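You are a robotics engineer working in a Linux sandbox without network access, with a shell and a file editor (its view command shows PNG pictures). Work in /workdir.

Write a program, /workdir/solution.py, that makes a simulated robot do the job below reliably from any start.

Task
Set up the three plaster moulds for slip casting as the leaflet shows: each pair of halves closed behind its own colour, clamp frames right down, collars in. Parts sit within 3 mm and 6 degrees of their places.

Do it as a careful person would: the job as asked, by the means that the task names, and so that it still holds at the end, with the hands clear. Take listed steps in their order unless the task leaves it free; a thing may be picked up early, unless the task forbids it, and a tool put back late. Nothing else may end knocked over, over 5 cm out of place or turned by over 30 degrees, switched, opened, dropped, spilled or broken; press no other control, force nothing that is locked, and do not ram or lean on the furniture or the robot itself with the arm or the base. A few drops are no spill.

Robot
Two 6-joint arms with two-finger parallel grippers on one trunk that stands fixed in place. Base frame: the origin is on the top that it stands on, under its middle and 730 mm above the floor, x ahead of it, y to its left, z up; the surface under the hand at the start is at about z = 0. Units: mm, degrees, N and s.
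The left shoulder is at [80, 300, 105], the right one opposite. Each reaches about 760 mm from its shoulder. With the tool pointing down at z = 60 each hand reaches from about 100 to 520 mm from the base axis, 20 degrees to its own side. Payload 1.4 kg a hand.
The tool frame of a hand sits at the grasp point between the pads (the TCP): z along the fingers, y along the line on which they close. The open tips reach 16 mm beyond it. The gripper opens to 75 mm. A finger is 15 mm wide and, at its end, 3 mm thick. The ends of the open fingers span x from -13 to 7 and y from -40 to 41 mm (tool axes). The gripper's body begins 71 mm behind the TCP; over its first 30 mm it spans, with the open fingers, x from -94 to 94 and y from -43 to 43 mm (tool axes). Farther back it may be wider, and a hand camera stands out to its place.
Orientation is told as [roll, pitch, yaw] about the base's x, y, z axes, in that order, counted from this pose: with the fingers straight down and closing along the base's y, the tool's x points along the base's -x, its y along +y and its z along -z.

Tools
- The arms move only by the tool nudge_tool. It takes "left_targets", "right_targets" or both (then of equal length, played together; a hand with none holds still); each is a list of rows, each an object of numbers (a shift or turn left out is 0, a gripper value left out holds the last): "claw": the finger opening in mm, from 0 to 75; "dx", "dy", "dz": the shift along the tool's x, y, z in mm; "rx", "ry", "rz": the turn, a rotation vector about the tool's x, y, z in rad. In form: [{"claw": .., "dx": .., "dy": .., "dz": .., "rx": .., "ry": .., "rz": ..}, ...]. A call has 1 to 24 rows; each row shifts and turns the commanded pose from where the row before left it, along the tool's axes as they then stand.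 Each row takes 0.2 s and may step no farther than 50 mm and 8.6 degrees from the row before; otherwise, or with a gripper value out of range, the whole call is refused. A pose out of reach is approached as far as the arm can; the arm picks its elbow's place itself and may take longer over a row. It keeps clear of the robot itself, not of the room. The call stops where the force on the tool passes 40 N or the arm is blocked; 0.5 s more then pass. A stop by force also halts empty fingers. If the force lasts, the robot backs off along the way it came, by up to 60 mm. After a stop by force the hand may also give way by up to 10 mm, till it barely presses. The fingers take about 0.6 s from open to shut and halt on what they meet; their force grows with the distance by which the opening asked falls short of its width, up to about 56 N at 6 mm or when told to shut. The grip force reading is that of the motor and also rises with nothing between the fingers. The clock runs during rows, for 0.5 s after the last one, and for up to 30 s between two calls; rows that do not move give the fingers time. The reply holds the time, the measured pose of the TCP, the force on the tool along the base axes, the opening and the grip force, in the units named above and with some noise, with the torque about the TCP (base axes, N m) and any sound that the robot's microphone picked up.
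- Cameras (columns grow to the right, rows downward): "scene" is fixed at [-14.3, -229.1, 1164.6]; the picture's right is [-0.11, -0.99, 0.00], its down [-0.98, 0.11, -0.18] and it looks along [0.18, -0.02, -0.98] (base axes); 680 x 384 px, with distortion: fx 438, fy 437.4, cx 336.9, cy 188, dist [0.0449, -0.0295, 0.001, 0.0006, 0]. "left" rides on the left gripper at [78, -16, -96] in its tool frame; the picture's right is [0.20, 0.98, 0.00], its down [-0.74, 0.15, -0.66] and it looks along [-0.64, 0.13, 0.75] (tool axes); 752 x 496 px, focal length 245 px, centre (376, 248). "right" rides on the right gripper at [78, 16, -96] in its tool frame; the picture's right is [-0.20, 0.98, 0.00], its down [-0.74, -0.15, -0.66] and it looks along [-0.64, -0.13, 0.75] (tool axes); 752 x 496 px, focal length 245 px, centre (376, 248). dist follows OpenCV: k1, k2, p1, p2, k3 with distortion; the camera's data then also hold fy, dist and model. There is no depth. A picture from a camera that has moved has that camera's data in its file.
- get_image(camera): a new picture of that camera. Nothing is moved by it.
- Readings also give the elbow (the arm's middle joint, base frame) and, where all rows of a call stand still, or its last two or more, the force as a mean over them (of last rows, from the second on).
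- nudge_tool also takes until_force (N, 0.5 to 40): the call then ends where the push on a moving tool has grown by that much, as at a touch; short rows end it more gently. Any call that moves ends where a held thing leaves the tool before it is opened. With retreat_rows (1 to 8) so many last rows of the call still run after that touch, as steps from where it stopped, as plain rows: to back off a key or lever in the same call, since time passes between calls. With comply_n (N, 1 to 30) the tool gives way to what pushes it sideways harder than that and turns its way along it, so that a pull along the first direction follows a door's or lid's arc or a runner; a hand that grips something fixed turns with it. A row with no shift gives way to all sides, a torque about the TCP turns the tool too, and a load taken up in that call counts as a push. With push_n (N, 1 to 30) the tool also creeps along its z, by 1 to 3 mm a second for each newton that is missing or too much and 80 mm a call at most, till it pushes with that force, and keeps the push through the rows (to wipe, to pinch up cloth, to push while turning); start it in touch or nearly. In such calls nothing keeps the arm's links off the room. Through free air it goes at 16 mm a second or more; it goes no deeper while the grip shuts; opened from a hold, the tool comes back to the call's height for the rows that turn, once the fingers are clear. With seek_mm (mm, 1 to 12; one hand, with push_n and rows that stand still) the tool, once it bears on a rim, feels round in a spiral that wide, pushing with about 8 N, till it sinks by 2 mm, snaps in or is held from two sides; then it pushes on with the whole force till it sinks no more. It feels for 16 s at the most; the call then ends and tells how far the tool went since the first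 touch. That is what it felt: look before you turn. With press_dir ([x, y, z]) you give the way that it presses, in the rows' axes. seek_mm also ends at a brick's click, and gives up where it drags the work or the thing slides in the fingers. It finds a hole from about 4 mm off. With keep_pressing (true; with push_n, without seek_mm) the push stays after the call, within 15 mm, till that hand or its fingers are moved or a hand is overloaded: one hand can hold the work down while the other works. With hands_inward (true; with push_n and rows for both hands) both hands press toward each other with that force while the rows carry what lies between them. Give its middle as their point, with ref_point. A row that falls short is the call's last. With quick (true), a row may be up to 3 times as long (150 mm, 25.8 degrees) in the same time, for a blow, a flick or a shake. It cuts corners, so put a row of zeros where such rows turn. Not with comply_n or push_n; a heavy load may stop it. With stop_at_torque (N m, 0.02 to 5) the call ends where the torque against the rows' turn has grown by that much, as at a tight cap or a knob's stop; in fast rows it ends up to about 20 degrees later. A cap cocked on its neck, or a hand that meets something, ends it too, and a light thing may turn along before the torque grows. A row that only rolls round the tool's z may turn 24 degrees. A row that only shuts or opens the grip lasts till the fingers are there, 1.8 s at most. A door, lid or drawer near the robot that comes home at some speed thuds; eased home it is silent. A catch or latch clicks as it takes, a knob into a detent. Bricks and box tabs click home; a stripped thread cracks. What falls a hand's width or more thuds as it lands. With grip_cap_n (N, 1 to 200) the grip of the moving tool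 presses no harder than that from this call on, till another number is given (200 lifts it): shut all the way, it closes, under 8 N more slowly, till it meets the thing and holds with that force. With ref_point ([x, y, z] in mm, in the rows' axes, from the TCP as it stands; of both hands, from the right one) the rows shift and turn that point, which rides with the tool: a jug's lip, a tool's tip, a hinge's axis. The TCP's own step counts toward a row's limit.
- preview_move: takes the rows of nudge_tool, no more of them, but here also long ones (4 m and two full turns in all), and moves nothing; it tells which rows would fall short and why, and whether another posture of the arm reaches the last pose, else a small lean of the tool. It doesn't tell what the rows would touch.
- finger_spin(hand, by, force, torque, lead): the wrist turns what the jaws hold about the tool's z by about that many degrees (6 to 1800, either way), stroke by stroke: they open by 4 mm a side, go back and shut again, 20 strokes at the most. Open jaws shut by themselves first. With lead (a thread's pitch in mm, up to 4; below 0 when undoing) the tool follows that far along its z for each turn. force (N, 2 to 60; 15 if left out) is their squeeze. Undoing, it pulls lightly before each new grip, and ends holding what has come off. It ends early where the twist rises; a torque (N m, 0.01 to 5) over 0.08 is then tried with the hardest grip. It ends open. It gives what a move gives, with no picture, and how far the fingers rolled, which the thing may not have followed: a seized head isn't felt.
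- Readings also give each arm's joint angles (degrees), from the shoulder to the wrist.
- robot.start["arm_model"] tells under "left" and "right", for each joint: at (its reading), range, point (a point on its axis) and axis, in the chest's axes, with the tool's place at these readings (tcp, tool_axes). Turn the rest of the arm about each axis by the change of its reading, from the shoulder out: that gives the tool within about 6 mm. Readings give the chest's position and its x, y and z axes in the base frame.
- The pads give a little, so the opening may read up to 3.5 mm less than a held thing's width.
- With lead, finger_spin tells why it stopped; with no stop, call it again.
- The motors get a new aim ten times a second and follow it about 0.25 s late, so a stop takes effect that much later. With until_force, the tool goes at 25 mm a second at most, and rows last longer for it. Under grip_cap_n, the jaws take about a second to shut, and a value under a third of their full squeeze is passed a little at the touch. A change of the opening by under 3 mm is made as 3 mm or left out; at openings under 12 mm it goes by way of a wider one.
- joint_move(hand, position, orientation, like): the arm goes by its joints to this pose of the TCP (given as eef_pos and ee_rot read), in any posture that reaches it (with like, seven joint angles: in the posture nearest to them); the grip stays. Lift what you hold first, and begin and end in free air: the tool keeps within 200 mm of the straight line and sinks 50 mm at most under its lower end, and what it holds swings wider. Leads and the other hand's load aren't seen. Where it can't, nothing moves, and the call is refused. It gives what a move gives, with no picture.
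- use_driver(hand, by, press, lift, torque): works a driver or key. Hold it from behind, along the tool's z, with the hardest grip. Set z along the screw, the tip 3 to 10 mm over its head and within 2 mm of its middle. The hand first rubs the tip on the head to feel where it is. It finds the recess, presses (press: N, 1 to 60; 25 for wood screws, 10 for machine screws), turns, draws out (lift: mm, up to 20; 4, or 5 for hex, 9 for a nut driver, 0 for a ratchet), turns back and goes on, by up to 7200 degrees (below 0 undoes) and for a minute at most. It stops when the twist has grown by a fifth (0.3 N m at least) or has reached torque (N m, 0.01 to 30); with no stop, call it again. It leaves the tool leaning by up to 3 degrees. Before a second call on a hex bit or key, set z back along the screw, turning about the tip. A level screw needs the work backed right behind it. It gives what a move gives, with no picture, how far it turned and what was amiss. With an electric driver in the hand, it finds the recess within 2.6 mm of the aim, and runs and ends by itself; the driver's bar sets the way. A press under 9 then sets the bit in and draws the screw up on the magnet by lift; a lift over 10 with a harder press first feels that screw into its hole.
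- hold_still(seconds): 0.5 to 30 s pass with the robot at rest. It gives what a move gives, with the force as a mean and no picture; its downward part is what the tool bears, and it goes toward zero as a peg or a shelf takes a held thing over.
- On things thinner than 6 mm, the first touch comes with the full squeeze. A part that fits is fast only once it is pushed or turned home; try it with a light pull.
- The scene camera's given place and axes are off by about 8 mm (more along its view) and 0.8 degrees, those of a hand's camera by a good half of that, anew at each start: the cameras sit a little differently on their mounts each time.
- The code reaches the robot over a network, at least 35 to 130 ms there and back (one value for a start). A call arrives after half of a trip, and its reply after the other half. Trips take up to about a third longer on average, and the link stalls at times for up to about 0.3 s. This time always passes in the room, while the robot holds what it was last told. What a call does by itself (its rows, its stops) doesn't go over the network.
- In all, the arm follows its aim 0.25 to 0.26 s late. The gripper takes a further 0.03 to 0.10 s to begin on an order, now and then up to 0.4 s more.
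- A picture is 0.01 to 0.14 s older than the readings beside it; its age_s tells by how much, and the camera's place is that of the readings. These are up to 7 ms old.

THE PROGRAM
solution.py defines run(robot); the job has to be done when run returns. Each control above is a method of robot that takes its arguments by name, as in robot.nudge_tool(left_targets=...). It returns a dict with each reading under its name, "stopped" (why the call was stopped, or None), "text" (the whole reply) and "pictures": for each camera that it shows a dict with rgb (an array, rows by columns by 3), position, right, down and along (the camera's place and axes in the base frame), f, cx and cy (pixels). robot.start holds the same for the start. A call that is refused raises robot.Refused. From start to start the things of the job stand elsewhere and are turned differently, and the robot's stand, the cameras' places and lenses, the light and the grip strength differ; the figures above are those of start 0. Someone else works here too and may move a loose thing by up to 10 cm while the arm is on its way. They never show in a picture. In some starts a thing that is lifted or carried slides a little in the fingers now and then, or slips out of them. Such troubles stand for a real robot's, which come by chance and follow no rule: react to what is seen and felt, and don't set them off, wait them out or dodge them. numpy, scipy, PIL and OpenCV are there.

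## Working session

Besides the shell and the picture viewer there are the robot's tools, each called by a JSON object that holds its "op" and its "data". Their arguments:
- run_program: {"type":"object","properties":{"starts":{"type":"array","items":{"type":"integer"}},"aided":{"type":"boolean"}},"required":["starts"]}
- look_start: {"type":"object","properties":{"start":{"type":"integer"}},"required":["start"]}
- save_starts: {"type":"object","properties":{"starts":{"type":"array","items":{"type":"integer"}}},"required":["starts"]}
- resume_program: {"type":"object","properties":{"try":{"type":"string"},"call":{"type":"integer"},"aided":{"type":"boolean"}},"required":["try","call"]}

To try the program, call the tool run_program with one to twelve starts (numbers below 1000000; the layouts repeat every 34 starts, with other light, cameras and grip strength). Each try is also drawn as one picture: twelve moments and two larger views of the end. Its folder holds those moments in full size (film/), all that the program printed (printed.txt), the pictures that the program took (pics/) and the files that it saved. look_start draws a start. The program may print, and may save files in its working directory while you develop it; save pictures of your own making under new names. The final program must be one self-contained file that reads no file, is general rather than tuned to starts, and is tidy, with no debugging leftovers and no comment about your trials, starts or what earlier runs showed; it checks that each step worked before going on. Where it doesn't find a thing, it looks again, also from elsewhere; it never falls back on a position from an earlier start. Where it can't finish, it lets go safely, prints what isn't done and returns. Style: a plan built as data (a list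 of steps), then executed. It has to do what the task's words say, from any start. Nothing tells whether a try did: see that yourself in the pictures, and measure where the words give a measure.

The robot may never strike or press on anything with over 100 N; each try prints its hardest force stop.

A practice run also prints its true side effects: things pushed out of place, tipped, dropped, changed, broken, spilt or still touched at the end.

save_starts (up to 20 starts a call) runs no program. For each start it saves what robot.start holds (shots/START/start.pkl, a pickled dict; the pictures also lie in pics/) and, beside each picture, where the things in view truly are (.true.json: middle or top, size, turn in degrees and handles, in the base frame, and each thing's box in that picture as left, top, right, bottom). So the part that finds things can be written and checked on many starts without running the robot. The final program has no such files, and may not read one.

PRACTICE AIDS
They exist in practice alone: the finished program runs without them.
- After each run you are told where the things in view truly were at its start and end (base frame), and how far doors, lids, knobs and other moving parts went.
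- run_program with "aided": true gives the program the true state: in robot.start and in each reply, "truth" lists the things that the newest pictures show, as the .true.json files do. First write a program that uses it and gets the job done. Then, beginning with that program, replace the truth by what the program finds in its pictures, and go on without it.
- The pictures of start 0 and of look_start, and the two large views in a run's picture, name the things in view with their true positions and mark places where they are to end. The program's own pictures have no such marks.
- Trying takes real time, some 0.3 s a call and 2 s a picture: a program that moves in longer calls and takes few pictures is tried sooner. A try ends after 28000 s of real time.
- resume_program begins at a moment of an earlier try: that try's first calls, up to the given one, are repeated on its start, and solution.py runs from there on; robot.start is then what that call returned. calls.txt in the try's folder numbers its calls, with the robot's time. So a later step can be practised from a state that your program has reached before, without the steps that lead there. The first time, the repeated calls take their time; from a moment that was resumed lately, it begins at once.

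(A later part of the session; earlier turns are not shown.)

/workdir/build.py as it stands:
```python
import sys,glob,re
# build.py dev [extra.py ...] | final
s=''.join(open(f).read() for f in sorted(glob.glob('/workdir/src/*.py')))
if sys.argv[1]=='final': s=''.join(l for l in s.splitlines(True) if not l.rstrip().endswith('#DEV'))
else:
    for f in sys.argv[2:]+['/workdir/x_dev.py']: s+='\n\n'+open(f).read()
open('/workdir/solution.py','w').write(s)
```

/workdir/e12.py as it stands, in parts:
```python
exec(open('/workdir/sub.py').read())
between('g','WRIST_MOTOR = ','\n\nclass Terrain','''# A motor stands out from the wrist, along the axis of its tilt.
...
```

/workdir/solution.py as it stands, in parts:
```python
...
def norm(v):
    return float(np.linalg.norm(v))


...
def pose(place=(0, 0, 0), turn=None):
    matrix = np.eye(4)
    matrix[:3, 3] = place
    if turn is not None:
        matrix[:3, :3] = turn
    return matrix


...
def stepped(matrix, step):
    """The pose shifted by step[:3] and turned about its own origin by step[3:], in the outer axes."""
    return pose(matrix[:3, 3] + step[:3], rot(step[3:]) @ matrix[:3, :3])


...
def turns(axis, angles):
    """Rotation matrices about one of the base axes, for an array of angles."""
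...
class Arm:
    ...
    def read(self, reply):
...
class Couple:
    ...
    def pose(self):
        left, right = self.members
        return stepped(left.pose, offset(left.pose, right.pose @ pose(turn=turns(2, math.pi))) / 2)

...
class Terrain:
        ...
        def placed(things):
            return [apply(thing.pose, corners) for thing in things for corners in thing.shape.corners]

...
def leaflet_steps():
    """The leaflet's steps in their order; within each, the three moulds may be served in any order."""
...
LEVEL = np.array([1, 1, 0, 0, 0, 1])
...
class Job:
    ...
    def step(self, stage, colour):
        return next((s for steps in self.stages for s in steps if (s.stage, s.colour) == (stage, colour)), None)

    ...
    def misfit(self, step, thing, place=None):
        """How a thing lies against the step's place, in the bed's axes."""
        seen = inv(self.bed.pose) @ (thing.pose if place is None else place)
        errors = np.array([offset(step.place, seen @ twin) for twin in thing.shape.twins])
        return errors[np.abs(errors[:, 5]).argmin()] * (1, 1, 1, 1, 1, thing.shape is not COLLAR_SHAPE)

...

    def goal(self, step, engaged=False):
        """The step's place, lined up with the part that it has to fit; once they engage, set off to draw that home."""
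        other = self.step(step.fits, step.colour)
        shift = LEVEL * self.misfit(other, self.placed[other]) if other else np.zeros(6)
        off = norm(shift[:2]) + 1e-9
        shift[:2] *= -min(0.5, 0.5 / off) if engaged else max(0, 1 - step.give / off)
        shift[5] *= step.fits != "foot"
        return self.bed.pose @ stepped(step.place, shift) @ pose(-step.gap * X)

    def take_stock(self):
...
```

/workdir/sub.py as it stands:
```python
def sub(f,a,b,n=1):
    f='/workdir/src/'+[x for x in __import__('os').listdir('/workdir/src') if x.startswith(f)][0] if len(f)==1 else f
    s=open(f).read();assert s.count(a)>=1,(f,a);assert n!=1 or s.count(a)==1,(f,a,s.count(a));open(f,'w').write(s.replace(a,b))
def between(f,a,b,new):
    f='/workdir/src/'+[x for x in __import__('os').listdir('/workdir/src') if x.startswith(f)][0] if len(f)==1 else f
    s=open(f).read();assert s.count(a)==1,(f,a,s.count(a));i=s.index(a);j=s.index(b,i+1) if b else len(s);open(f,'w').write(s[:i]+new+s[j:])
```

```bash
cd /workdir && export OMP_NUM_THREADS=1 OPENBLAS_NUM_THREADS=1 && cat > e13.py <<'EOF'
exec(open('/workdir/sub.py').read())
sub('j','''        shift = LEVEL * self.misfit(other, self.placed[other]) if other else np.zeros(6)
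        off = norm(shift[:2]) + 1e-9
''','''        if not other:
            return self.bed.pose @ step.place
        shift = LEVEL * self.misfit(other, self.placed[other]) - self.uphill()
        off = norm(shift[:2]) + 1e-9
''')
sub('j','''        return self.bed.pose @ stepped(step.place, shift) @ pose(-step.gap * X)
''','''        return self.bed.pose @ stepped(step.place, shift + self.uphill()) @ pose(-step.gap * X)
''')
sub('j','''    def goal(self, step, engaged=False):
''','''    def uphill(self):
        """How far up a sloping bed the stacked parts are aimed, since they work their way down it."""
        return np.r_[np.clip(15 * self.bed.pose[2, :2], -0.8, 0.8), np.zeros(4)]

    def goal(self, step, engaged=False):
''')
EOF
python e13.py && python build.py final && python lint.py | tail -3 && diff old/final_v11.py solution.py; grep -n "def stepped" -A6 solution.py; grep -n "def offset" -A5 solution.py; python - <<'EOF'
import numpy as np, solution as S
bed=S.pose((100,0,9),S.turns(2,2.0)@S.turns(1,np.radians(3)))
u=np.r_[np.clip(15*bed[2,:2],-.8,.8),np.zeros(4)]
st=S.leaflet_steps()[2][0]
a=bed@st.place; b=bed@S.stepped(st.place,u)
print(u, (b-a)[:3,3])
EOF
(ONE=1 timeout 300 python fake.py 102 2>&1 | tail -4 & ONE=1 timeout 300 python fake.py 125 2>&1 | tail -4; wait); grep "RESULT\|SEEN" /tmp/f102/log.txt | tail -12
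```

```text
unused top: ['half_shape', 'pair_shape', 'run']
unused methods: []
long lines: []
2429a2430,2433
>     def uphill(self):
>         """How far up a sloping bed the stacked parts are aimed, since they work their way down it."""
>         return np.r_[np.clip(15 * self.bed.pose[2, :2], -0.8, 0.8), np.zeros(4)]
> 
2433c2437,2439
<         shift = LEVEL * self.misfit(other, self.placed[other]) if other else np.zeros(6)
---
>         if not other:
>             return self.bed.pose @ step.place
>         shift = LEVEL * self.misfit(other, self.placed[other]) - self.uphill()
2437c2443
<         return self.bed.pose @ stepped(step.place, shift) @ pose(-step.gap * X)
---
>         return self.bed.pose @ stepped(step.place, shift + self.uphill()) @ pose(-step.gap * X)
72:def stepped(matrix, step):
73-    """The pose shifted by step[:3] and turned about its own origin by step[3:], in the outer axes."""
74-    return pose(matrix[:3, 3] + step[:3], rot(step[3:]) @ matrix[:3, :3])
75-
76-
77-def offset(start, end):
78-    """The step that leads from one pose to another."""
77:def offset(start, end):
78-    """The step that leads from one pose to another."""
79-    return np.r_[end[:3, 3] - start[:3, 3], rotvec(end[:3, :3] @ start[:3, :3].T)]
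80-
81-
82-def lever(arm):
[-0.78503934  0.          0.          0.          0.          0.        ] [ 0.32624392 -0.71285597  0.04108578]
Held up: the green half does not come down in its place.
All three moulds are set up.
clock 370.9999999999999
All three moulds are set up.
clock 346.6
== RESULT foot of the green mould [-1.1 1.1 -0.0 0.2 0.0 0.2] []
== SEEN foot of the green mould [-1.6 1.7 0.7 -0.5 -0.2 0.5] [0.72, 0.75]
== RESULT left half of the green mould [-1.9 1.7 -0.1 -0.1 0.4 -0.2] []
== RESULT right half of the green mould [-0.0 1.8 0.4 0.0 0.0 -0.1] ['[-1.5 1.5 -0.1 -0.2 -0.1 -0.2]']
== RESULT closed pair of the green mould [-1.3 0.7 0.1 -0.5 -0.0 -0.1] []
== RESULT frame of the green mould [-0.4 -0.1 1.9 -0.2 0.4 -0.0] ['[0.2 -0.1 0.0 -0.3 -0.1 -0.1]']
== RESULT collar of the green mould [-0.8 0.4 -1.1 -0.1 -0.0 0.0] ['[-0.9 0.8 0.2 -0.4 -0.1 0.1]', '[-0.2 1.3 0.5 0.7 -0.0 -0.1]']
== SEEN foot of the green mould [-2.0 2.3 0.6 -0.5 -0.3 0.3] [1.0]
== SEEN closed pair of the green mould [-0.7 -0.2 -0.1 -0.2 -0.0 -0.2] [0.71, 0.6]
== SEEN frame of the green mould [0.1 -0.1 1.3 0.7 0.3 -0.2] [0.88, 0.75]
== SEEN collar of the green mould [-0.7 0.1 -0.3 0.1 0.3 -0.0] [0.97, 0.84]
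```

```bash
cd /workdir && grep -B45 "== TROUBLE" /tmp/f102/log.txt | grep "landing\|aligned\|TROUBLE\|dip\|== " | cut -c1-140; grep "== DO\|TROUBLE" /tmp/f102/log.txt
```

```text
aligned [-0.3 -0.3 2.4 -0.1 1.2 -0.0]
dip 3.10
landing 3 [0.3 0.3 2.5 0.3 -1.2 -0.0]
aligned [-0.5 0.7 1.9 0.1 0.6 -0.2]
dip 3.60
landing 4 [0.7 -0.9 2.4 -0.2 -0.6 -0.2]
== TROUBLE the green half does not come down in its place
== DO foot of the green mould right True 2.40 [ 178. -660.   14.] 10 56
== DO left half of the green mould right True 1.70 [294.  45.  38.] 10 56
== TROUBLE the green half does not come down in its place
== DO left half of the green mould right True 1.80 [ 228. -281.   38.] 0 56
== DO right half of the green mould right True 2.20 [ 316. -638.   38.] 10 56
== DO closed pair of the green mould right True 1.80 [   7. -140.   61.] 10 50
== DO frame of the green mould right True 1.30 [ 391. -581.   17.] 10 58
== DO collar of the green mould right True 0.50 [ 387. -126.   21.] 10 42
```

```bash
cd /workdir && cp solution.py old/final_v12.py && rm -rf old/v12 && cp -r src old/v12 && md5sum solution.py
```

```text
800e4aeeb7882c134b2b888622d996f6  solution.py
```

{"op": "run_program", "data": {"starts": [374,354,363,368,337,341,343,346,350,358,361,366]}}

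```text
start 374: the program ran to its end; ended at 966 s after 615 calls; force stops 0; side effects: none; picture: runs/034_start374/film.png
truly, at the start (base frame, mm): casting bed middle [108.0, -158.0, 17.0], turned 169.0 degrees; mould foot middle [104.0, -34.0, 17.0], turned 43.0 degrees; short mould half middle [196.0, -37.0, 32.0], turned -105.0 degrees; short mould half middle [285.0, -539.0, 32.0], turned -91.0 degrees; clamp frame middle [184.0, -578.0, 17.0], turned -91.0 degrees; pouring collar middle [385.0, -131.0, 22.0], turned 4.0 degrees; mould foot middle [170.0, -659.0, 18.0], turned 78.0 degrees; tall mould half middle [260.0, 139.0, 44.0], turned 10.0 degrees; clamp frame middle [386.0, -492.0, 17.0], turned -91.0 degrees; pouring collar middle [394.0, 23.0, 22.0], turned -91.0 degrees; mould foot middle [178.0, 159.0, 19.0], turned 15.0 degrees; medium mould half middle [308.0, -645.0, 38.0], turned 33.0 degrees; medium mould half middle [294.0, 43.0, 38.0], turned -91.0 degrees; clamp frame middle [384.0, -587.0, 17.0], turned -91.0 degrees; pouring collar middle [377.0, 111.0, 22.0], turned -68.0 degrees; mould parts board middle [290.0, -250.0, 5.0], turned -91.0 degrees
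truly, at the end (base frame, mm): casting bed middle [108.0, -158.0, 17.0], turned 169.0 degrees; mould foot middle [209.0, -181.0, 36.0], turned -11.0 degrees; short mould half middle [191.0, -178.0, 64.0], turned 170.0 degrees; short mould half middle [220.0, -183.0, 66.0], turned -11.0 degrees; clamp frame middle [184.0, -578.0, 17.0], turned -91.0 degrees; pouring collar middle [385.0, -131.0, 22.0], turned 4.0 degrees; mould foot middle [4.0, -142.0, 26.0], turned 79.0 degrees; tall mould half middle [117.0, -163.0, 73.0], turned -10.0 degrees; tall mould half middle [91.0, -158.0, 71.0], turned 171.0 degrees; clamp frame middle [386.0, -492.0, 17.0], turned -91.0 degrees; pouring collar middle [394.0, 23.0, 22.0], turned -91.0 degrees; mould foot middle [107.0, -161.0, 31.0], turned -101.0 degrees; medium mould half middle [550.0, -707.0, 15.0], turned -94.0 degrees; clamp frame middle [384.0, -587.0, 17.0], turned -91.0 degrees; pouring collar middle [377.0, 111.0, 22.0], turned -68.0 degrees; mould parts board middle [290.0, -250.0, 5.0], turned -91.0 degrees
Held up: the green half slipped out.
Held up: the left arm was stopped: stopped in row 6 (left hand): the held thing left the tool; the commanded pose is now the measured one.
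Held up: the blue half slipped out.
Held up: there is no way to do the right half of the green mould.
Held up: there is no way to do the right half of the green mould.
Held up: there is no way to do the right half of the green mould.
Held up: there is no way to do the right half of the green mould.
Held up: there is no way to do the right half of the green mould.
Held up: there is no way to do the right half of the green mould.
Held up: there is no way to do the right half of the green mould.
Held up: there is no way to do the right half of the green mould.
Held up: there is no way to do the right half of the green mould.
Held up: there is no way to do the right half of the green mould.
Held up: there is no way to do the right half of the green mould.
Held up: there is no way to do the right half of the green mould.
Not done: right half of the red mould, right half of the green mould, closed pair of the red mould, closed pair of the blue mould, closed pair of the green mould, frame of the red mould, frame of the blue mould, frame of the green mould, collar of the red mould, collar of the blue mould, collar of the green mould, check of the red mould, check of the blue mould, check of the green mould.

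start 354: the program ran to its end; ended at 1740 s after 1346 calls; force stops 0; side effects: none; picture: runs/034_start354/film.png
truly, at the start (base frame, mm): casting bed middle [192.0, -122.0, 18.0], turned 172.0 degrees; mould foot middle [175.0, 30.0, 18.0], turned -87.0 degrees; short mould half middle [269.0, 13.0, 32.0], turned 63.0 degrees; short mould half middle [330.0, -438.0, 32.0], turned -49.0 degrees; clamp frame middle [242.0, -521.0, 17.0], turned 24.0 degrees; pouring collar middle [442.0, -79.0, 22.0], turned -50.0 degrees; mould foot middle [176.0, -439.0, 18.0], turned -176.0 degrees; tall mould half middle [255.0, -652.0, 14.0], turned 120.0 degrees; tall mould half middle [355.0, 151.0, 44.0], turned -90.0 degrees; clamp frame middle [471.0, -463.0, 17.0], turned -177.0 degrees; pouring collar middle [448.0, 68.0, 22.0], turned -31.0 degrees; mould foot middle [167.0, 120.0, 17.0], turned 2.0 degrees; medium mould half middle [386.0, -610.0, 35.0], turned -119.0 degrees; medium mould half middle [355.0, 93.0, 38.0], turned -90.0 degrees; clamp frame middle [455.0, -535.0, 17.0], turned -90.0 degrees; pouring collar middle [455.0, 150.0, 22.0], turned -90.0 degrees
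truly, at the end (base frame, mm): casting bed middle [190.0, -123.0, 18.0], turned 172.0 degrees; mould foot middle [84.0, -112.0, 26.0], turned -98.0 degrees; short mould half middle [303.0, -142.0, 67.0], turned -7.0 degrees; short mould half middle [277.0, -138.0, 66.0], turned 173.0 degrees; clamp frame middle [80.0, -113.0, 76.0], turned -8.0 degrees; pouring collar middle [78.0, -112.0, 95.0], turned 60.0 degrees; mould foot middle [188.0, -126.0, 31.0], turned 172.0 degrees; tall mould half middle [173.0, -124.0, 72.0], turned 172.0 degrees; tall mould half middle [199.0, -128.0, 74.0], turned -9.0 degrees; clamp frame middle [289.0, -140.0, 75.0], turned -7.0 degrees; pouring collar middle [185.0, -126.0, 113.0], turned -53.0 degrees; mould foot middle [292.0, -141.0, 37.0], turned -8.0 degrees; medium mould half middle [68.0, -110.0, 60.0], turned 172.0 degrees; medium mould half middle [94.0, -114.0, 62.0], turned -8.0 degrees; clamp frame middle [185.0, -126.0, 94.0], turned -9.0 degrees; pouring collar middle [288.0, -139.0, 94.0], turned -108.0 degrees
Held up: the blue half does not come down in its place.
Held up: the collar of the red mould is not in its place.
Held up: the closed pair of the red mould is not in its place.
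Held up: the left half of the red mould is not in its place.
Held up: the collar of the blue mould is not in its place.
All three moulds are set up.

start 363: the program ran to its end; ended at 1367 s after 965 calls; force stops 0; side effects: none; picture: runs/034_start363/film.png
truly, at the start (base frame, mm): casting bed middle [163.0, 29.0, 16.0], turned 81.0 degrees; mould foot middle [255.0, 235.0, 21.0], turned -90.0 degrees; short mould half middle [294.0, 77.0, 32.0], turned -75.0 degrees; short mould half middle [380.0, -243.0, 32.0], turned 4.0 degrees; clamp frame middle [255.0, -330.0, 17.0], turned -90.0 degrees; pouring collar middle [455.0, 200.0, 22.0], turned -90.0 degrees; mould foot middle [267.0, -212.0, 21.0], turned 47.0 degrees; tall mould half middle [254.0, -436.0, 35.0], turned -123.0 degrees; tall mould half middle [319.0, 451.0, 14.0], turned -98.0 degrees; clamp frame middle [455.0, -240.0, 17.0], turned -90.0 degrees; pouring collar middle [455.0, 275.0, 22.0], turned -90.0 degrees; mould foot middle [191.0, 376.0, 21.0], turned -153.0 degrees; medium mould half middle [411.0, -446.0, 14.0], turned 76.0 degrees; medium mould half middle [513.0, 312.0, 38.0], turned 11.0 degrees; clamp frame middle [455.0, -335.0, 17.0], turned -90.0 degrees; pouring collar middle [437.0, 360.0, 22.0], turned -179.0 degrees
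truly, at the end (base frame, mm): casting bed middle [162.0, 29.0, 15.0], turned 81.0 degrees; mould foot middle [141.0, -75.0, 27.0], turned 171.0 degrees; short mould half middle [136.0, -88.0, 56.0], turned -100.0 degrees; short mould half middle [140.0, -62.0, 57.0], turned 80.0 degrees; clamp frame middle [168.0, 133.0, 80.0], turned 82.0 degrees; pouring collar middle [136.0, -74.0, 84.0], turned 170.0 degrees; mould foot middle [157.0, 29.0, 28.0], turned 81.0 degrees; tall mould half middle [150.0, 16.0, 70.0], turned -100.0 degrees; tall mould half middle [156.0, 42.0, 70.0], turned 80.0 degrees; clamp frame middle [137.0, -75.0, 65.0], turned -10.0 degrees; pouring collar middle [149.0, 30.0, 110.0], turned -111.0 degrees; mould foot middle [173.0, 133.0, 30.0], turned -9.0 degrees; medium mould half middle [172.0, 146.0, 65.0], turned 82.0 degrees; medium mould half middle [168.0, 121.0, 65.0], turned -98.0 degrees; clamp frame middle [151.0, 29.0, 91.0], turned -10.0 degrees; pouring collar middle [165.0, 134.0, 99.0], turned 160.0 degrees
Held up: the foot is not where it was.
Held up: the left half of the red mould is not in its place.
All three moulds are set up.

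start 368: the program ran to its end; ended at 622 s after 351 calls; force stops 0; side effects: none; picture: runs/034_start368/film.png
truly, at the start (base frame, mm): casting bed middle [191.0, 125.0, 18.0], turned 171.0 degrees; mould foot middle [248.0, 277.0, 21.0], turned -90.0 degrees; short mould half middle [348.0, 276.0, 32.0], turned 90.0 degrees; short mould half middle [332.0, -255.0, 32.0], turned 27.0 degrees; clamp frame middle [252.0, -288.0, 17.0], turned -90.0 degrees; pouring collar middle [455.0, 148.0, 22.0], turned -36.0 degrees; mould foot middle [171.0, -221.0, 18.0], turned 117.0 degrees; tall mould half middle [277.0, -170.0, 44.0], turned 104.0 degrees; tall mould half middle [361.0, 438.0, 44.0], turned 30.0 degrees; clamp frame middle [451.0, -197.0, 17.0], turned -90.0 degrees; pouring collar middle [448.0, 318.0, 22.0], turned -90.0 degrees; mould foot middle [165.0, 325.0, 17.0], turned -90.0 degrees; medium mould half middle [395.0, -426.0, 29.0], turned -152.0 degrees; medium mould half middle [347.0, 336.0, 38.0], turned -90.0 degrees; clamp frame middle [452.0, -292.0, 17.0], turned -90.0 degrees; pouring collar middle [447.0, 393.0, 22.0], turned -90.0 degrees
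truly, at the end (base frame, mm): casting bed middle [191.0, 125.0, 18.0], turned 171.0 degrees; mould foot middle [294.0, 106.0, 32.0], turned 171.0 degrees; short mould half middle [348.0, 276.0, 32.0], turned 90.0 degrees; short mould half middle [332.0, -255.0, 32.0], turned 27.0 degrees; clamp frame middle [252.0, -288.0, 17.0], turned -90.0 degrees; pouring collar middle [455.0, 148.0, 22.0], turned -36.0 degrees; mould foot middle [191.0, 122.0, 32.0], turned -99.0 degrees; tall mould half middle [277.0, -171.0, 44.0], turned 104.0 degrees; tall mould half middle [361.0, 438.0, 44.0], turned 30.0 degrees; clamp frame middle [451.0, -197.0, 17.0], turned -90.0 degrees; mould foot middle [140.0, 307.0, 12.0], turned -87.0 degrees; medium mould half middle [395.0, -426.0, 29.0], turned -152.0 degrees; medium mould half middle [347.0, 336.0, 38.0], turned -90.0 degrees; clamp frame middle [452.0, -292.0, 17.0], turned -90.0 degrees; rust red t-shirt middle [307.0, -547.0, 44.0], its own corners (two of the hem, then the upper outer ends) [[213.0, -555.0, 3.0], [317.0, -529.0, 2.0], [226.0, -676.0, 12.0], [238.0, -488.0, 1.0]], the middle of its top edge [417.0, -579.0, 5.0], 12% lying open
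Held up: the foot is not where it was.
Held up: there is no way to do the foot of the green mould.
Held up: there is no way to do the foot of the green mould.
Held up: there is no way to do the foot of the green mould.
Held up: there is no way to do the foot of the green mould.
Held up: there is no way to do the foot of the green mould.
Held up: there is no way to do the foot of the green mould.
Held up: there is no way to do the foot of the green mould.
Held up: there is no way to do the foot of the green mould.
Held up: there is no way to do the foot of the green mould.
Held up: there is no way to do the foot of the green mould.
Held up: there is no way to do the foot of the green mould.
Not done: foot of the green mould, left half of the red mould, left half of the blue mould, left half of the green mould, right half of the red mould, right half of the blue mould, right half of the green mould, closed pair of the red mould, closed pair of the blue mould, closed pair of the green mould, frame of the red mould, frame of the blue mould, frame of the green mould, collar of the red mould, collar of the blue mould, collar of the green mould, check of the red mould, check of the blue mould, check of the green mould.

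start 337: the program ran to its end; ended at 987 s after 529 calls; force stops 0; side effects: none; picture: runs/034_start337/film.png
truly, at the start (base frame, mm): casting bed middle [253.0, 87.0, 18.0], turned -93.0 degrees; mould foot middle [267.0, 302.0, 21.0], turned -72.0 degrees; short mould half middle [62.0, 168.0, 34.0], turned 149.0 degrees; short mould half middle [355.0, -189.0, 32.0], turned -90.0 degrees; clamp frame middle [255.0, -230.0, 17.0], turned -90.0 degrees; pouring collar middle [449.0, 264.0, 22.0], turned 9.0 degrees; mould foot middle [266.0, -312.0, 18.0], turned -94.0 degrees; tall mould half middle [355.0, -126.0, 44.0], turned 90.0 degrees; tall mould half middle [355.0, 451.0, 44.0], turned -90.0 degrees; clamp frame middle [455.0, -140.0, 17.0], turned -90.0 degrees; pouring collar middle [463.0, 365.0, 22.0], turned -54.0 degrees; mould foot middle [237.0, 447.0, 21.0], turned 64.0 degrees; medium mould half middle [374.0, -290.0, 38.0], turned 172.0 degrees; medium mould half middle [355.0, 393.0, 38.0], turned -90.0 degrees; clamp frame middle [455.0, -235.0, 17.0], turned -90.0 degrees; pouring collar middle [439.0, 454.0, 22.0], turned -71.0 degrees
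truly, at the end (base frame, mm): casting bed middle [253.0, 87.0, 18.0], turned -93.0 degrees; mould foot middle [255.0, 88.0, 32.0], turned 177.0 degrees; short mould half middle [66.0, 155.0, 23.0], turned 156.0 degrees; short mould half middle [262.0, 204.0, 61.0], turned 87.0 degrees; clamp frame middle [255.0, -230.0, 17.0], turned -90.0 degrees; pouring collar middle [449.0, 264.0, 22.0], turned 9.0 degrees; mould foot middle [251.0, -18.0, 32.0], turned -92.0 degrees; tall mould half middle [254.0, 75.0, 73.0], turned -93.0 degrees; tall mould half middle [256.0, 102.0, 73.0], turned 87.0 degrees; clamp frame middle [455.0, -140.0, 17.0], turned -90.0 degrees; pouring collar middle [463.0, 365.0, 22.0], turned -54.0 degrees; mould foot middle [261.0, 192.0, 32.0], turned -93.0 degrees; medium mould half middle [251.0, -31.0, 67.0], turned -93.0 degrees; medium mould half middle [252.0, -3.0, 67.0], turned 87.0 degrees; clamp frame middle [455.0, -235.0, 17.0], turned -90.0 degrees; pouring collar middle [439.0, 454.0, 22.0], turned -71.0 degrees
Held up: there is no way to do the right half of the red mould.
Held up: there is no way to do the right half of the red mould.
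Held up: there is no way to do the right half of the red mould.
Held up: there is no way to do the right half of the red mould.
Held up: there is no way to do the right half of the red mould.
Held up: there is no way to do the right half of the red mould.
Held up: there is no way to do the right half of the red mould.
Held up: there is no way to do the right half of the red mould.
Held up: there is no way to do the right half of the red mould.
Held up: there is no way to do the right half of the red mould.
Held up: there is no way to do the right half of the red mould.
Held up: there is no way to do the right half of the red mould.
Not done: right half of the red mould, closed pair of the red mould, closed pair of the blue mould, closed pair of the green mould, frame of the red mould, frame of the blue mould, frame of the green mould, collar of the red mould, collar of the blue mould, collar of the green mould, check of the red mould, check of the blue mould, check of the green mould.

start 341: the program ran to its end; ended at 1137 s after 819 calls; force stops 0; side effects: none; picture: runs/034_start341/film.png
truly, at the start (base frame, mm): casting bed middle [204.0, 26.0, 18.0], turned 126.0 degrees; mould foot middle [247.0, 233.0, 21.0], turned 15.0 degrees; short mould half middle [361.0, 276.0, 32.0], turned -59.0 degrees; short mould half middle [356.0, -174.0, 32.0], turned -139.0 degrees; clamp frame middle [255.0, -280.0, 17.0], turned -90.0 degrees; pouring collar middle [455.0, 250.0, 22.0], turned -90.0 degrees; mould foot middle [338.0, -337.0, 21.0], turned -92.0 degrees; tall mould half middle [120.0, -178.0, 35.0], turned -105.0 degrees; tall mould half middle [368.0, 465.0, 41.0], turned -130.0 degrees; clamp frame middle [463.0, -177.0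, 17.0], turned 100.0 degrees; pouring collar middle [455.0, 325.0, 22.0], turned -90.0 degrees; medium mould half middle [199.0, -366.0, 35.0], turned -33.0 degrees; medium mould half middle [339.0, 354.0, 38.0], turned 121.0 degrees; clamp frame middle [455.0, -285.0, 17.0], turned -90.0 degrees; pouring collar middle [442.0, 420.0, 22.0], turned 51.0 degrees; mould parts board middle [355.0, 50.0, 5.0], turned -90.0 degrees
truly, at the end (base frame, mm): casting bed middle [205.0, 26.0, 18.0], turned 126.0 degrees; mould foot middle [202.0, 25.0, 31.0], turned -144.0 degrees; short mould half middle [257.0, -52.0, 61.0], turned 125.0 degrees; short mould half middle [272.0, -72.0, 61.0], turned -55.0 degrees; clamp frame middle [203.0, 25.0, 94.0], turned 35.0 degrees; pouring collar middle [203.0, 24.0, 113.0], turned -117.0 degrees; mould foot middle [264.0, -62.0, 32.0], turned 36.0 degrees; tall mould half middle [209.0, 14.0, 73.0], turned -55.0 degrees; tall mould half middle [195.0, 35.0, 73.0], turned 125.0 degrees; clamp frame middle [264.0, -62.0, 70.0], turned 125.0 degrees; pouring collar middle [264.0, -62.0, 89.0], turned -97.0 degrees; mould foot middle [142.0, 109.0, 31.0], turned 126.0 degrees; medium mould half middle [134.0, 119.0, 67.0], turned 125.0 degrees; medium mould half middle [149.0, 99.0, 67.0], turned -55.0 degrees; clamp frame middle [141.0, 109.0, 82.0], turned 35.0 degrees; pouring collar middle [141.0, 109.0, 101.0], turned 56.0 degrees
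Held up: the left arm was stopped: stopped in row 7 (left hand): the held thing left the tool; the commanded pose is now the measured one.
Held up: what the fingers hold does not look like the blue half.
Held up: the blue half is not where it was.
Held up: the left half of the red mould is not in its place.
Held up: the red half is not where it was.
All three moulds are set up.

start 343: the program ran to its end; ended at 1189 s after 860 calls; force stops 0; side effects: none; picture: runs/034_start343/film.png
truly, at the start (base frame, mm): casting bed middle [230.0, 183.0, 18.0], turned -89.0 degrees; mould foot middle [181.0, 403.0, 21.0], turned -30.0 degrees; short mould half middle [325.0, 418.0, 32.0], turned 91.0 degrees; short mould half middle [126.0, -189.0, 15.0], turned 46.0 degrees; clamp frame middle [233.0, -147.0, 17.0], turned -89.0 degrees; pouring collar middle [430.0, 360.0, 22.0], turned 128.0 degrees; mould foot middle [204.0, -18.0, 21.0], turned -178.0 degrees; tall mould half middle [294.0, -264.0, 15.0], turned 158.0 degrees; tall mould half middle [330.0, 543.0, 44.0], turned 68.0 degrees; clamp frame middle [432.0, -54.0, 17.0], turned -89.0 degrees; pouring collar middle [424.0, 461.0, 22.0], turned -89.0 degrees; mould foot middle [222.0, 587.0, 20.0], turned -172.0 degrees; medium mould half middle [349.0, -187.0, 38.0], turned -151.0 degrees; medium mould half middle [324.0, 478.0, 38.0], turned -89.0 degrees; clamp frame middle [433.0, -149.0, 17.0], turned -89.0 degrees; pouring collar middle [423.0, 536.0, 22.0], turned -89.0 degrees
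truly, at the end (base frame, mm): casting bed middle [230.0, 184.0, 18.0], turned -89.0 degrees; mould foot middle [233.0, 289.0, 32.0], turned 91.0 degrees; short mould half middle [232.0, 302.0, 61.0], turned 91.0 degrees; short mould half middle [232.0, 277.0, 61.0], turned -89.0 degrees; clamp frame middle [234.0, 184.0, 94.0], turned 2.0 degrees; pouring collar middle [236.0, 80.0, 101.0], turned 68.0 degrees; mould foot middle [234.0, 183.0, 31.0], turned -179.0 degrees; tall mould half middle [234.0, 171.0, 73.0], turned -88.0 degrees; tall mould half middle [233.0, 196.0, 73.0], turned 92.0 degrees; clamp frame middle [232.0, 289.0, 70.0], turned 91.0 degrees; pouring collar middle [234.0, 184.0, 113.0], turned -39.0 degrees; mould foot middle [235.0, 78.0, 32.0], turned 91.0 degrees; medium mould half middle [235.0, 65.0, 67.0], turned -89.0 degrees; medium mould half middle [235.0, 92.0, 67.0], turned 91.0 degrees; clamp frame middle [236.0, 78.0, 82.0], turned 1.0 degrees; pouring collar middle [232.0, 289.0, 89.0], turned -148.0 degrees
All three moulds are set up.

start 346: the program ran to its end; ended at 1089 s after 783 calls; force stops 0; side effects: none; picture: runs/034_start346/film.png
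truly, at the start (base frame, mm): casting bed middle [276.0, -39.0, 18.0], turned -24.0 degrees; mould foot middle [54.0, 145.0, 12.0], turned -6.0 degrees; short mould half middle [355.0, 234.0, 32.0], turned 90.0 degrees; short mould half middle [210.0, -427.0, 15.0], turned 84.0 degrees; clamp frame middle [255.0, -330.0, 17.0], turned -90.0 degrees; pouring collar middle [468.0, 119.0, 22.0], turned -32.0 degrees; tall mould half middle [363.0, -449.0, 35.0], turned 57.0 degrees; tall mould half middle [355.0, 351.0, 44.0], turned -90.0 degrees; clamp frame middle [455.0, -240.0, 17.0], turned -90.0 degrees; pouring collar middle [455.0, 275.0, 22.0], turned -90.0 degrees; mould foot middle [253.0, 408.0, 19.0], turned 97.0 degrees; medium mould half middle [363.0, -297.0, 38.0], turned 77.0 degrees; medium mould half middle [355.0, 293.0, 38.0], turned -90.0 degrees; clamp frame middle [455.0, -335.0, 17.0], turned -90.0 degrees; pouring collar middle [466.0, 343.0, 22.0], turned 28.0 degrees; mould parts board middle [355.0, 0.0, 5.0], turned -90.0 degrees
truly, at the end (base frame, mm): casting bed middle [276.0, -38.0, 18.0], turned -24.0 degrees; mould foot middle [181.0, 7.0, 31.0], turned 156.0 degrees; short mould half middle [168.0, 13.0, 61.0], turned 156.0 degrees; short mould half middle [192.0, 1.0, 61.0], turned -24.0 degrees; clamp frame middle [374.0, -78.0, 82.0], turned -24.0 degrees; pouring collar middle [277.0, -37.0, 113.0], turned -116.0 degrees; mould foot middle [277.0, -36.0, 31.0], turned -114.0 degrees; tall mould half middle [266.0, -31.0, 73.0], turned 155.0 degrees; tall mould half middle [289.0, -42.0, 73.0], turned -25.0 degrees; clamp frame middle [276.0, -37.0, 94.0], turned -25.0 degrees; pouring collar middle [373.0, -78.0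, 101.0], turned -96.0 degrees; mould foot middle [373.0, -78.0, 32.0], turned 66.0 degrees; medium mould half middle [361.0, -73.0, 67.0], turned 156.0 degrees; medium mould half middle [386.0, -83.0, 67.0], turned -24.0 degrees; clamp frame middle [180.0, 7.0, 70.0], turned -24.0 degrees; pouring collar middle [180.0, 6.0, 89.0], turned -22.0 degrees
All three moulds are set up.

start 350: the program ran to its end; ended at 1210 s after 881 calls; force stops 0; side effects: none; picture: runs/034_start350/film.png
truly, at the start (base frame, mm): casting bed middle [265.0, -51.0, 18.0], turned -161.0 degrees; mould foot middle [315.0, 235.0, 21.0], turned 89.0 degrees; short mould half middle [165.0, 151.0, 28.0], turned -130.0 degrees; short mould half middle [170.0, -376.0, 29.0], turned -126.0 degrees; clamp frame middle [255.0, -330.0, 17.0], turned -90.0 degrees; pouring collar middle [446.0, 157.0, 22.0], turned -60.0 degrees; mould foot middle [349.0, -443.0, 12.0], turned -66.0 degrees; tall mould half middle [230.0, -222.0, 44.0], turned -97.0 degrees; tall mould half middle [568.0, 343.0, 15.0], turned -157.0 degrees; clamp frame middle [455.0, -240.0, 17.0], turned -90.0 degrees; pouring collar middle [455.0, 275.0, 22.0], turned -90.0 degrees; mould foot middle [257.0, 388.0, 21.0], turned -130.0 degrees; medium mould half middle [372.0, -240.0, 38.0], turned 133.0 degrees; medium mould half middle [309.0, 302.0, 38.0], turned -89.0 degrees; clamp frame middle [455.0, -335.0, 17.0], turned -90.0 degrees; pouring collar middle [440.0, 384.0, 22.0], turned 147.0 degrees
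truly, at the end (base frame, mm): casting bed middle [265.0, -52.0, 18.0], turned -161.0 degrees; mould foot middle [265.0, -55.0, 31.0], turned 20.0 degrees; short mould half middle [377.0, -17.0, 61.0], turned 20.0 degrees; short mould half middle [353.0, -25.0, 61.0], turned -160.0 degrees; clamp frame middle [266.0, -56.0, 94.0], turned 20.0 degrees; pouring collar middle [366.0, -21.0, 89.0], turned -172.0 degrees; mould foot middle [365.0, -21.0, 32.0], turned -160.0 degrees; tall mould half middle [278.0, -51.0, 73.0], turned 20.0 degrees; tall mould half middle [254.0, -59.0, 73.0], turned -160.0 degrees; clamp frame middle [365.0, -20.0, 70.0], turned -70.0 degrees; pouring collar middle [168.0, -91.0, 101.0], turned -161.0 degrees; mould foot middle [167.0, -90.0, 31.0], turned -161.0 degrees; medium mould half middle [155.0, -95.0, 67.0], turned -160.0 degrees; medium mould half middle [179.0, -86.0, 67.0], turned 20.0 degrees; clamp frame middle [167.0, -91.0, 82.0], turned -71.0 degrees; pouring collar middle [267.0, -55.0, 113.0], turned 5.0 degrees
All three moulds are set up.

start 358: the program ran to its end; ended at 1317 s after 942 calls; force stops 0; side effects: none; picture: runs/034_start358/film.png
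truly, at the start (base frame, mm): casting bed middle [296.0, 171.0, 18.0], turned -180.0 degrees; mould foot middle [157.0, 337.0, 16.0], turned 72.0 degrees; short mould half middle [228.0, 426.0, 32.0], turned 95.0 degrees; short mould half middle [164.0, -154.0, 28.0], turned 44.0 degrees; clamp frame middle [255.0, -130.0, 17.0], turned -90.0 degrees; pouring collar middle [455.0, 400.0, 22.0], turned -90.0 degrees; mould foot middle [251.0, -3.0, 21.0], turned 22.0 degrees; tall mould half middle [130.0, 24.0, 35.0], turned -16.0 degrees; tall mould half middle [315.0, 561.0, 44.0], turned -67.0 degrees; clamp frame middle [455.0, -40.0, 17.0], turned -90.0 degrees; pouring collar middle [453.0, 529.0, 22.0], turned -101.0 degrees; mould foot middle [224.0, 560.0, 21.0], turned 75.0 degrees; medium mould half middle [304.0, -255.0, 29.0], turned 1.0 degrees; medium mould half middle [351.0, 460.0, 38.0], turned -87.0 degrees; clamp frame middle [464.0, -118.0, 17.0], turned 167.0 degrees; pouring collar middle [442.0, 593.0, 22.0], turned -74.0 degrees
truly, at the end (base frame, mm): casting bed middle [296.0, 171.0, 18.0], turned -180.0 degrees; mould foot middle [192.0, 167.0, 31.0], turned 0.0 degrees; short mould half middle [414.0, 168.0, 61.0], turned 1.0 degrees; short mould half middle [389.0, 168.0, 61.0], turned -179.0 degrees; clamp frame middle [402.0, 168.0, 70.0], turned 1.0 degrees; pouring collar middle [403.0, 168.0, 89.0], turned -118.0 degrees; mould foot middle [297.0, 168.0, 31.0], turned -90.0 degrees; tall mould half middle [284.0, 168.0, 73.0], turned -180.0 degrees; tall mould half middle [309.0, 167.0, 73.0], turned 0.0 degrees; clamp frame middle [297.0, 167.0, 94.0], turned -90.0 degrees; pouring collar middle [191.0, 168.0, 101.0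], turned -114.0 degrees; mould foot middle [402.0, 168.0, 32.0], turned -180.0 degrees; medium mould half middle [179.0, 167.0, 67.0], turned 179.0 degrees; medium mould half middle [204.0, 167.0, 67.0], turned -1.0 degrees; clamp frame middle [191.0, 168.0, 82.0], turned -91.0 degrees; pouring collar middle [295.0, 168.0, 113.0], turned 154.0 degrees
Held up: there is no free way.
Held up: the left arm was stopped: stopped in row 7 (left hand): the held thing left the tool; the commanded pose is now the measured one.
Held up: the left arm has met something.
Held up: the left half of the red mould is not in its place.
Held up: the collar is not where it was.
All three moulds are set up.

start 361: the program ran to its end; ended at 1060 s after 813 calls; force stops 0; side effects: none; picture: runs/034_start361/film.png
truly, at the start (base frame, mm): casting bed middle [269.0, 124.0, 18.0], turned 167.0 degrees; mould foot middle [148.0, 439.0, 18.0], turned 38.0 degrees; short mould half middle [226.0, 396.0, 32.0], turned 9.0 degrees; short mould half middle [402.0, -238.0, 23.0], turned -126.0 degrees; clamp frame middle [239.0, -132.0, 17.0], turned -89.0 degrees; pouring collar middle [431.0, 315.0, 22.0], turned -54.0 degrees; mould foot middle [139.0, -40.0, 16.0], turned 70.0 degrees; tall mould half middle [337.0, -28.0, 44.0], turned 91.0 degrees; tall mould half middle [330.0, 550.0, 44.0], turned -89.0 degrees; clamp frame middle [438.0, -40.0, 17.0], turned -89.0 degrees; pouring collar middle [437.0, 422.0, 22.0], turned -111.0 degrees; mould foot middle [237.0, 567.0, 21.0], turned -135.0 degrees; medium mould half middle [228.0, -235.0, 33.0], turned 32.0 degrees; medium mould half middle [330.0, 492.0, 38.0], turned -89.0 degrees; clamp frame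 middle [439.0, -135.0, 17.0], turned -89.0 degrees; pouring collar middle [430.0, 550.0, 22.0], turned -89.0 degrees
truly, at the end (base frame, mm): casting bed middle [269.0, 124.0, 18.0], turned 167.0 degrees; mould foot middle [166.0, 144.0, 31.0], turned -13.0 degrees; short mould half middle [383.0, 94.0, 61.0], turned -12.0 degrees; short mould half middle [358.0, 101.0, 61.0], turned 167.0 degrees; clamp frame middle [371.0, 97.0, 70.0], turned -13.0 degrees; pouring collar middle [370.0, 98.0, 89.0], turned 173.0 degrees; mould foot middle [268.0, 122.0, 31.0], turned 77.0 degrees; tall mould half middle [281.0, 117.0, 73.0], turned -13.0 degrees; tall mould half middle [256.0, 124.0, 73.0], turned 167.0 degrees; clamp frame middle [166.0, 145.0, 82.0], turned -14.0 degrees; pouring collar middle [268.0, 120.0, 113.0], turned 135.0 degrees; mould foot middle [371.0, 97.0, 32.0], turned 167.0 degrees; medium mould half middle [154.0, 147.0, 67.0], turned 166.0 degrees; medium mould half middle [178.0, 141.0, 67.0], turned -14.0 degrees; clamp frame middle [268.0, 121.0, 94.0], turned -13.0 degrees; pouring collar middle [167.0, 145.0, 101.0], turned 167.0 degrees
All three moulds are set up.

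start 366: the program ran to its end; ended at 1061 s after 746 calls; force stops 0; side effects: none; picture: runs/034_start366/film.png
truly, at the start (base frame, mm): casting bed middle [274.0, 83.0, 18.0], turned -155.0 degrees; mould foot middle [253.0, 249.0, 21.0], turned -122.0 degrees; short mould half middle [339.0, 325.0, 32.0], turned 91.0 degrees; short mould half middle [161.0, -249.0, 28.0], turned -109.0 degrees; clamp frame middle [284.0, -249.0, 17.0], turned 102.0 degrees; pouring collar middle [435.0, 242.0, 22.0], turned -57.0 degrees; mould foot middle [156.0, -146.0, 17.0], turned -155.0 degrees; tall mould half middle [368.0, -140.0, 44.0], turned 178.0 degrees; tall mould half middle [376.0, 487.0, 44.0], turned 170.0 degrees; clamp frame middle [447.0, -147.0, 17.0], turned -89.0 degrees; pouring collar middle [438.0, 368.0, 22.0], turned -89.0 degrees; mould foot middle [204.0, 477.0, 21.0], turned 74.0 degrees; medium mould half middle [361.0, -245.0, 38.0], turned -52.0 degrees; medium mould half middle [338.0, 385.0, 38.0], turned -89.0 degrees; clamp frame middle [448.0, -242.0, 17.0], turned -89.0 degrees; pouring collar middle [437.0, 443.0, 22.0], turned -89.0 degrees
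truly, at the end (base frame, mm): casting bed middle [274.0, 83.0, 18.0], turned -155.0 degrees; clamp frame middle [181.0, 35.0, 82.0], turned -65.0 degrees; pouring collar middle [275.0, 79.0, 113.0], turned -1.0 degrees; mould foot middle [180.0, 36.0, 31.0], turned 115.0 degrees; tall mould half middle [264.0, 74.0, 73.0], turned -156.0 degrees; pouring collar middle [179.0, 35.0, 101.0], turned 74.0 degrees; mould foot middle [276.0, 81.0, 31.0], turned -155.0 degrees; medium mould half middle [168.0, 30.0, 67.0], turned -155.0 degrees; medium mould half middle [191.0, 41.0, 67.0], turned 25.0 degrees; clamp frame middle [275.0, 80.0, 94.0], turned -65.0 degrees; pouring collar middle [370.0, 124.0, 89.0], turned -105.0 degrees; rust red t-shirt middle [307.0, -497.0, 44.0], its own corners (two of the hem, then the upper outer ends) [[213.0, -505.0, 3.0], [317.0, -479.0, 2.0], [226.0, -626.0, 12.0], [238.0, -438.0, 1.0]], the middle of its top edge [417.0, -529.0, 5.0], 12% lying open
Held up: the green half is not where it was.
All three moulds are set up.
```

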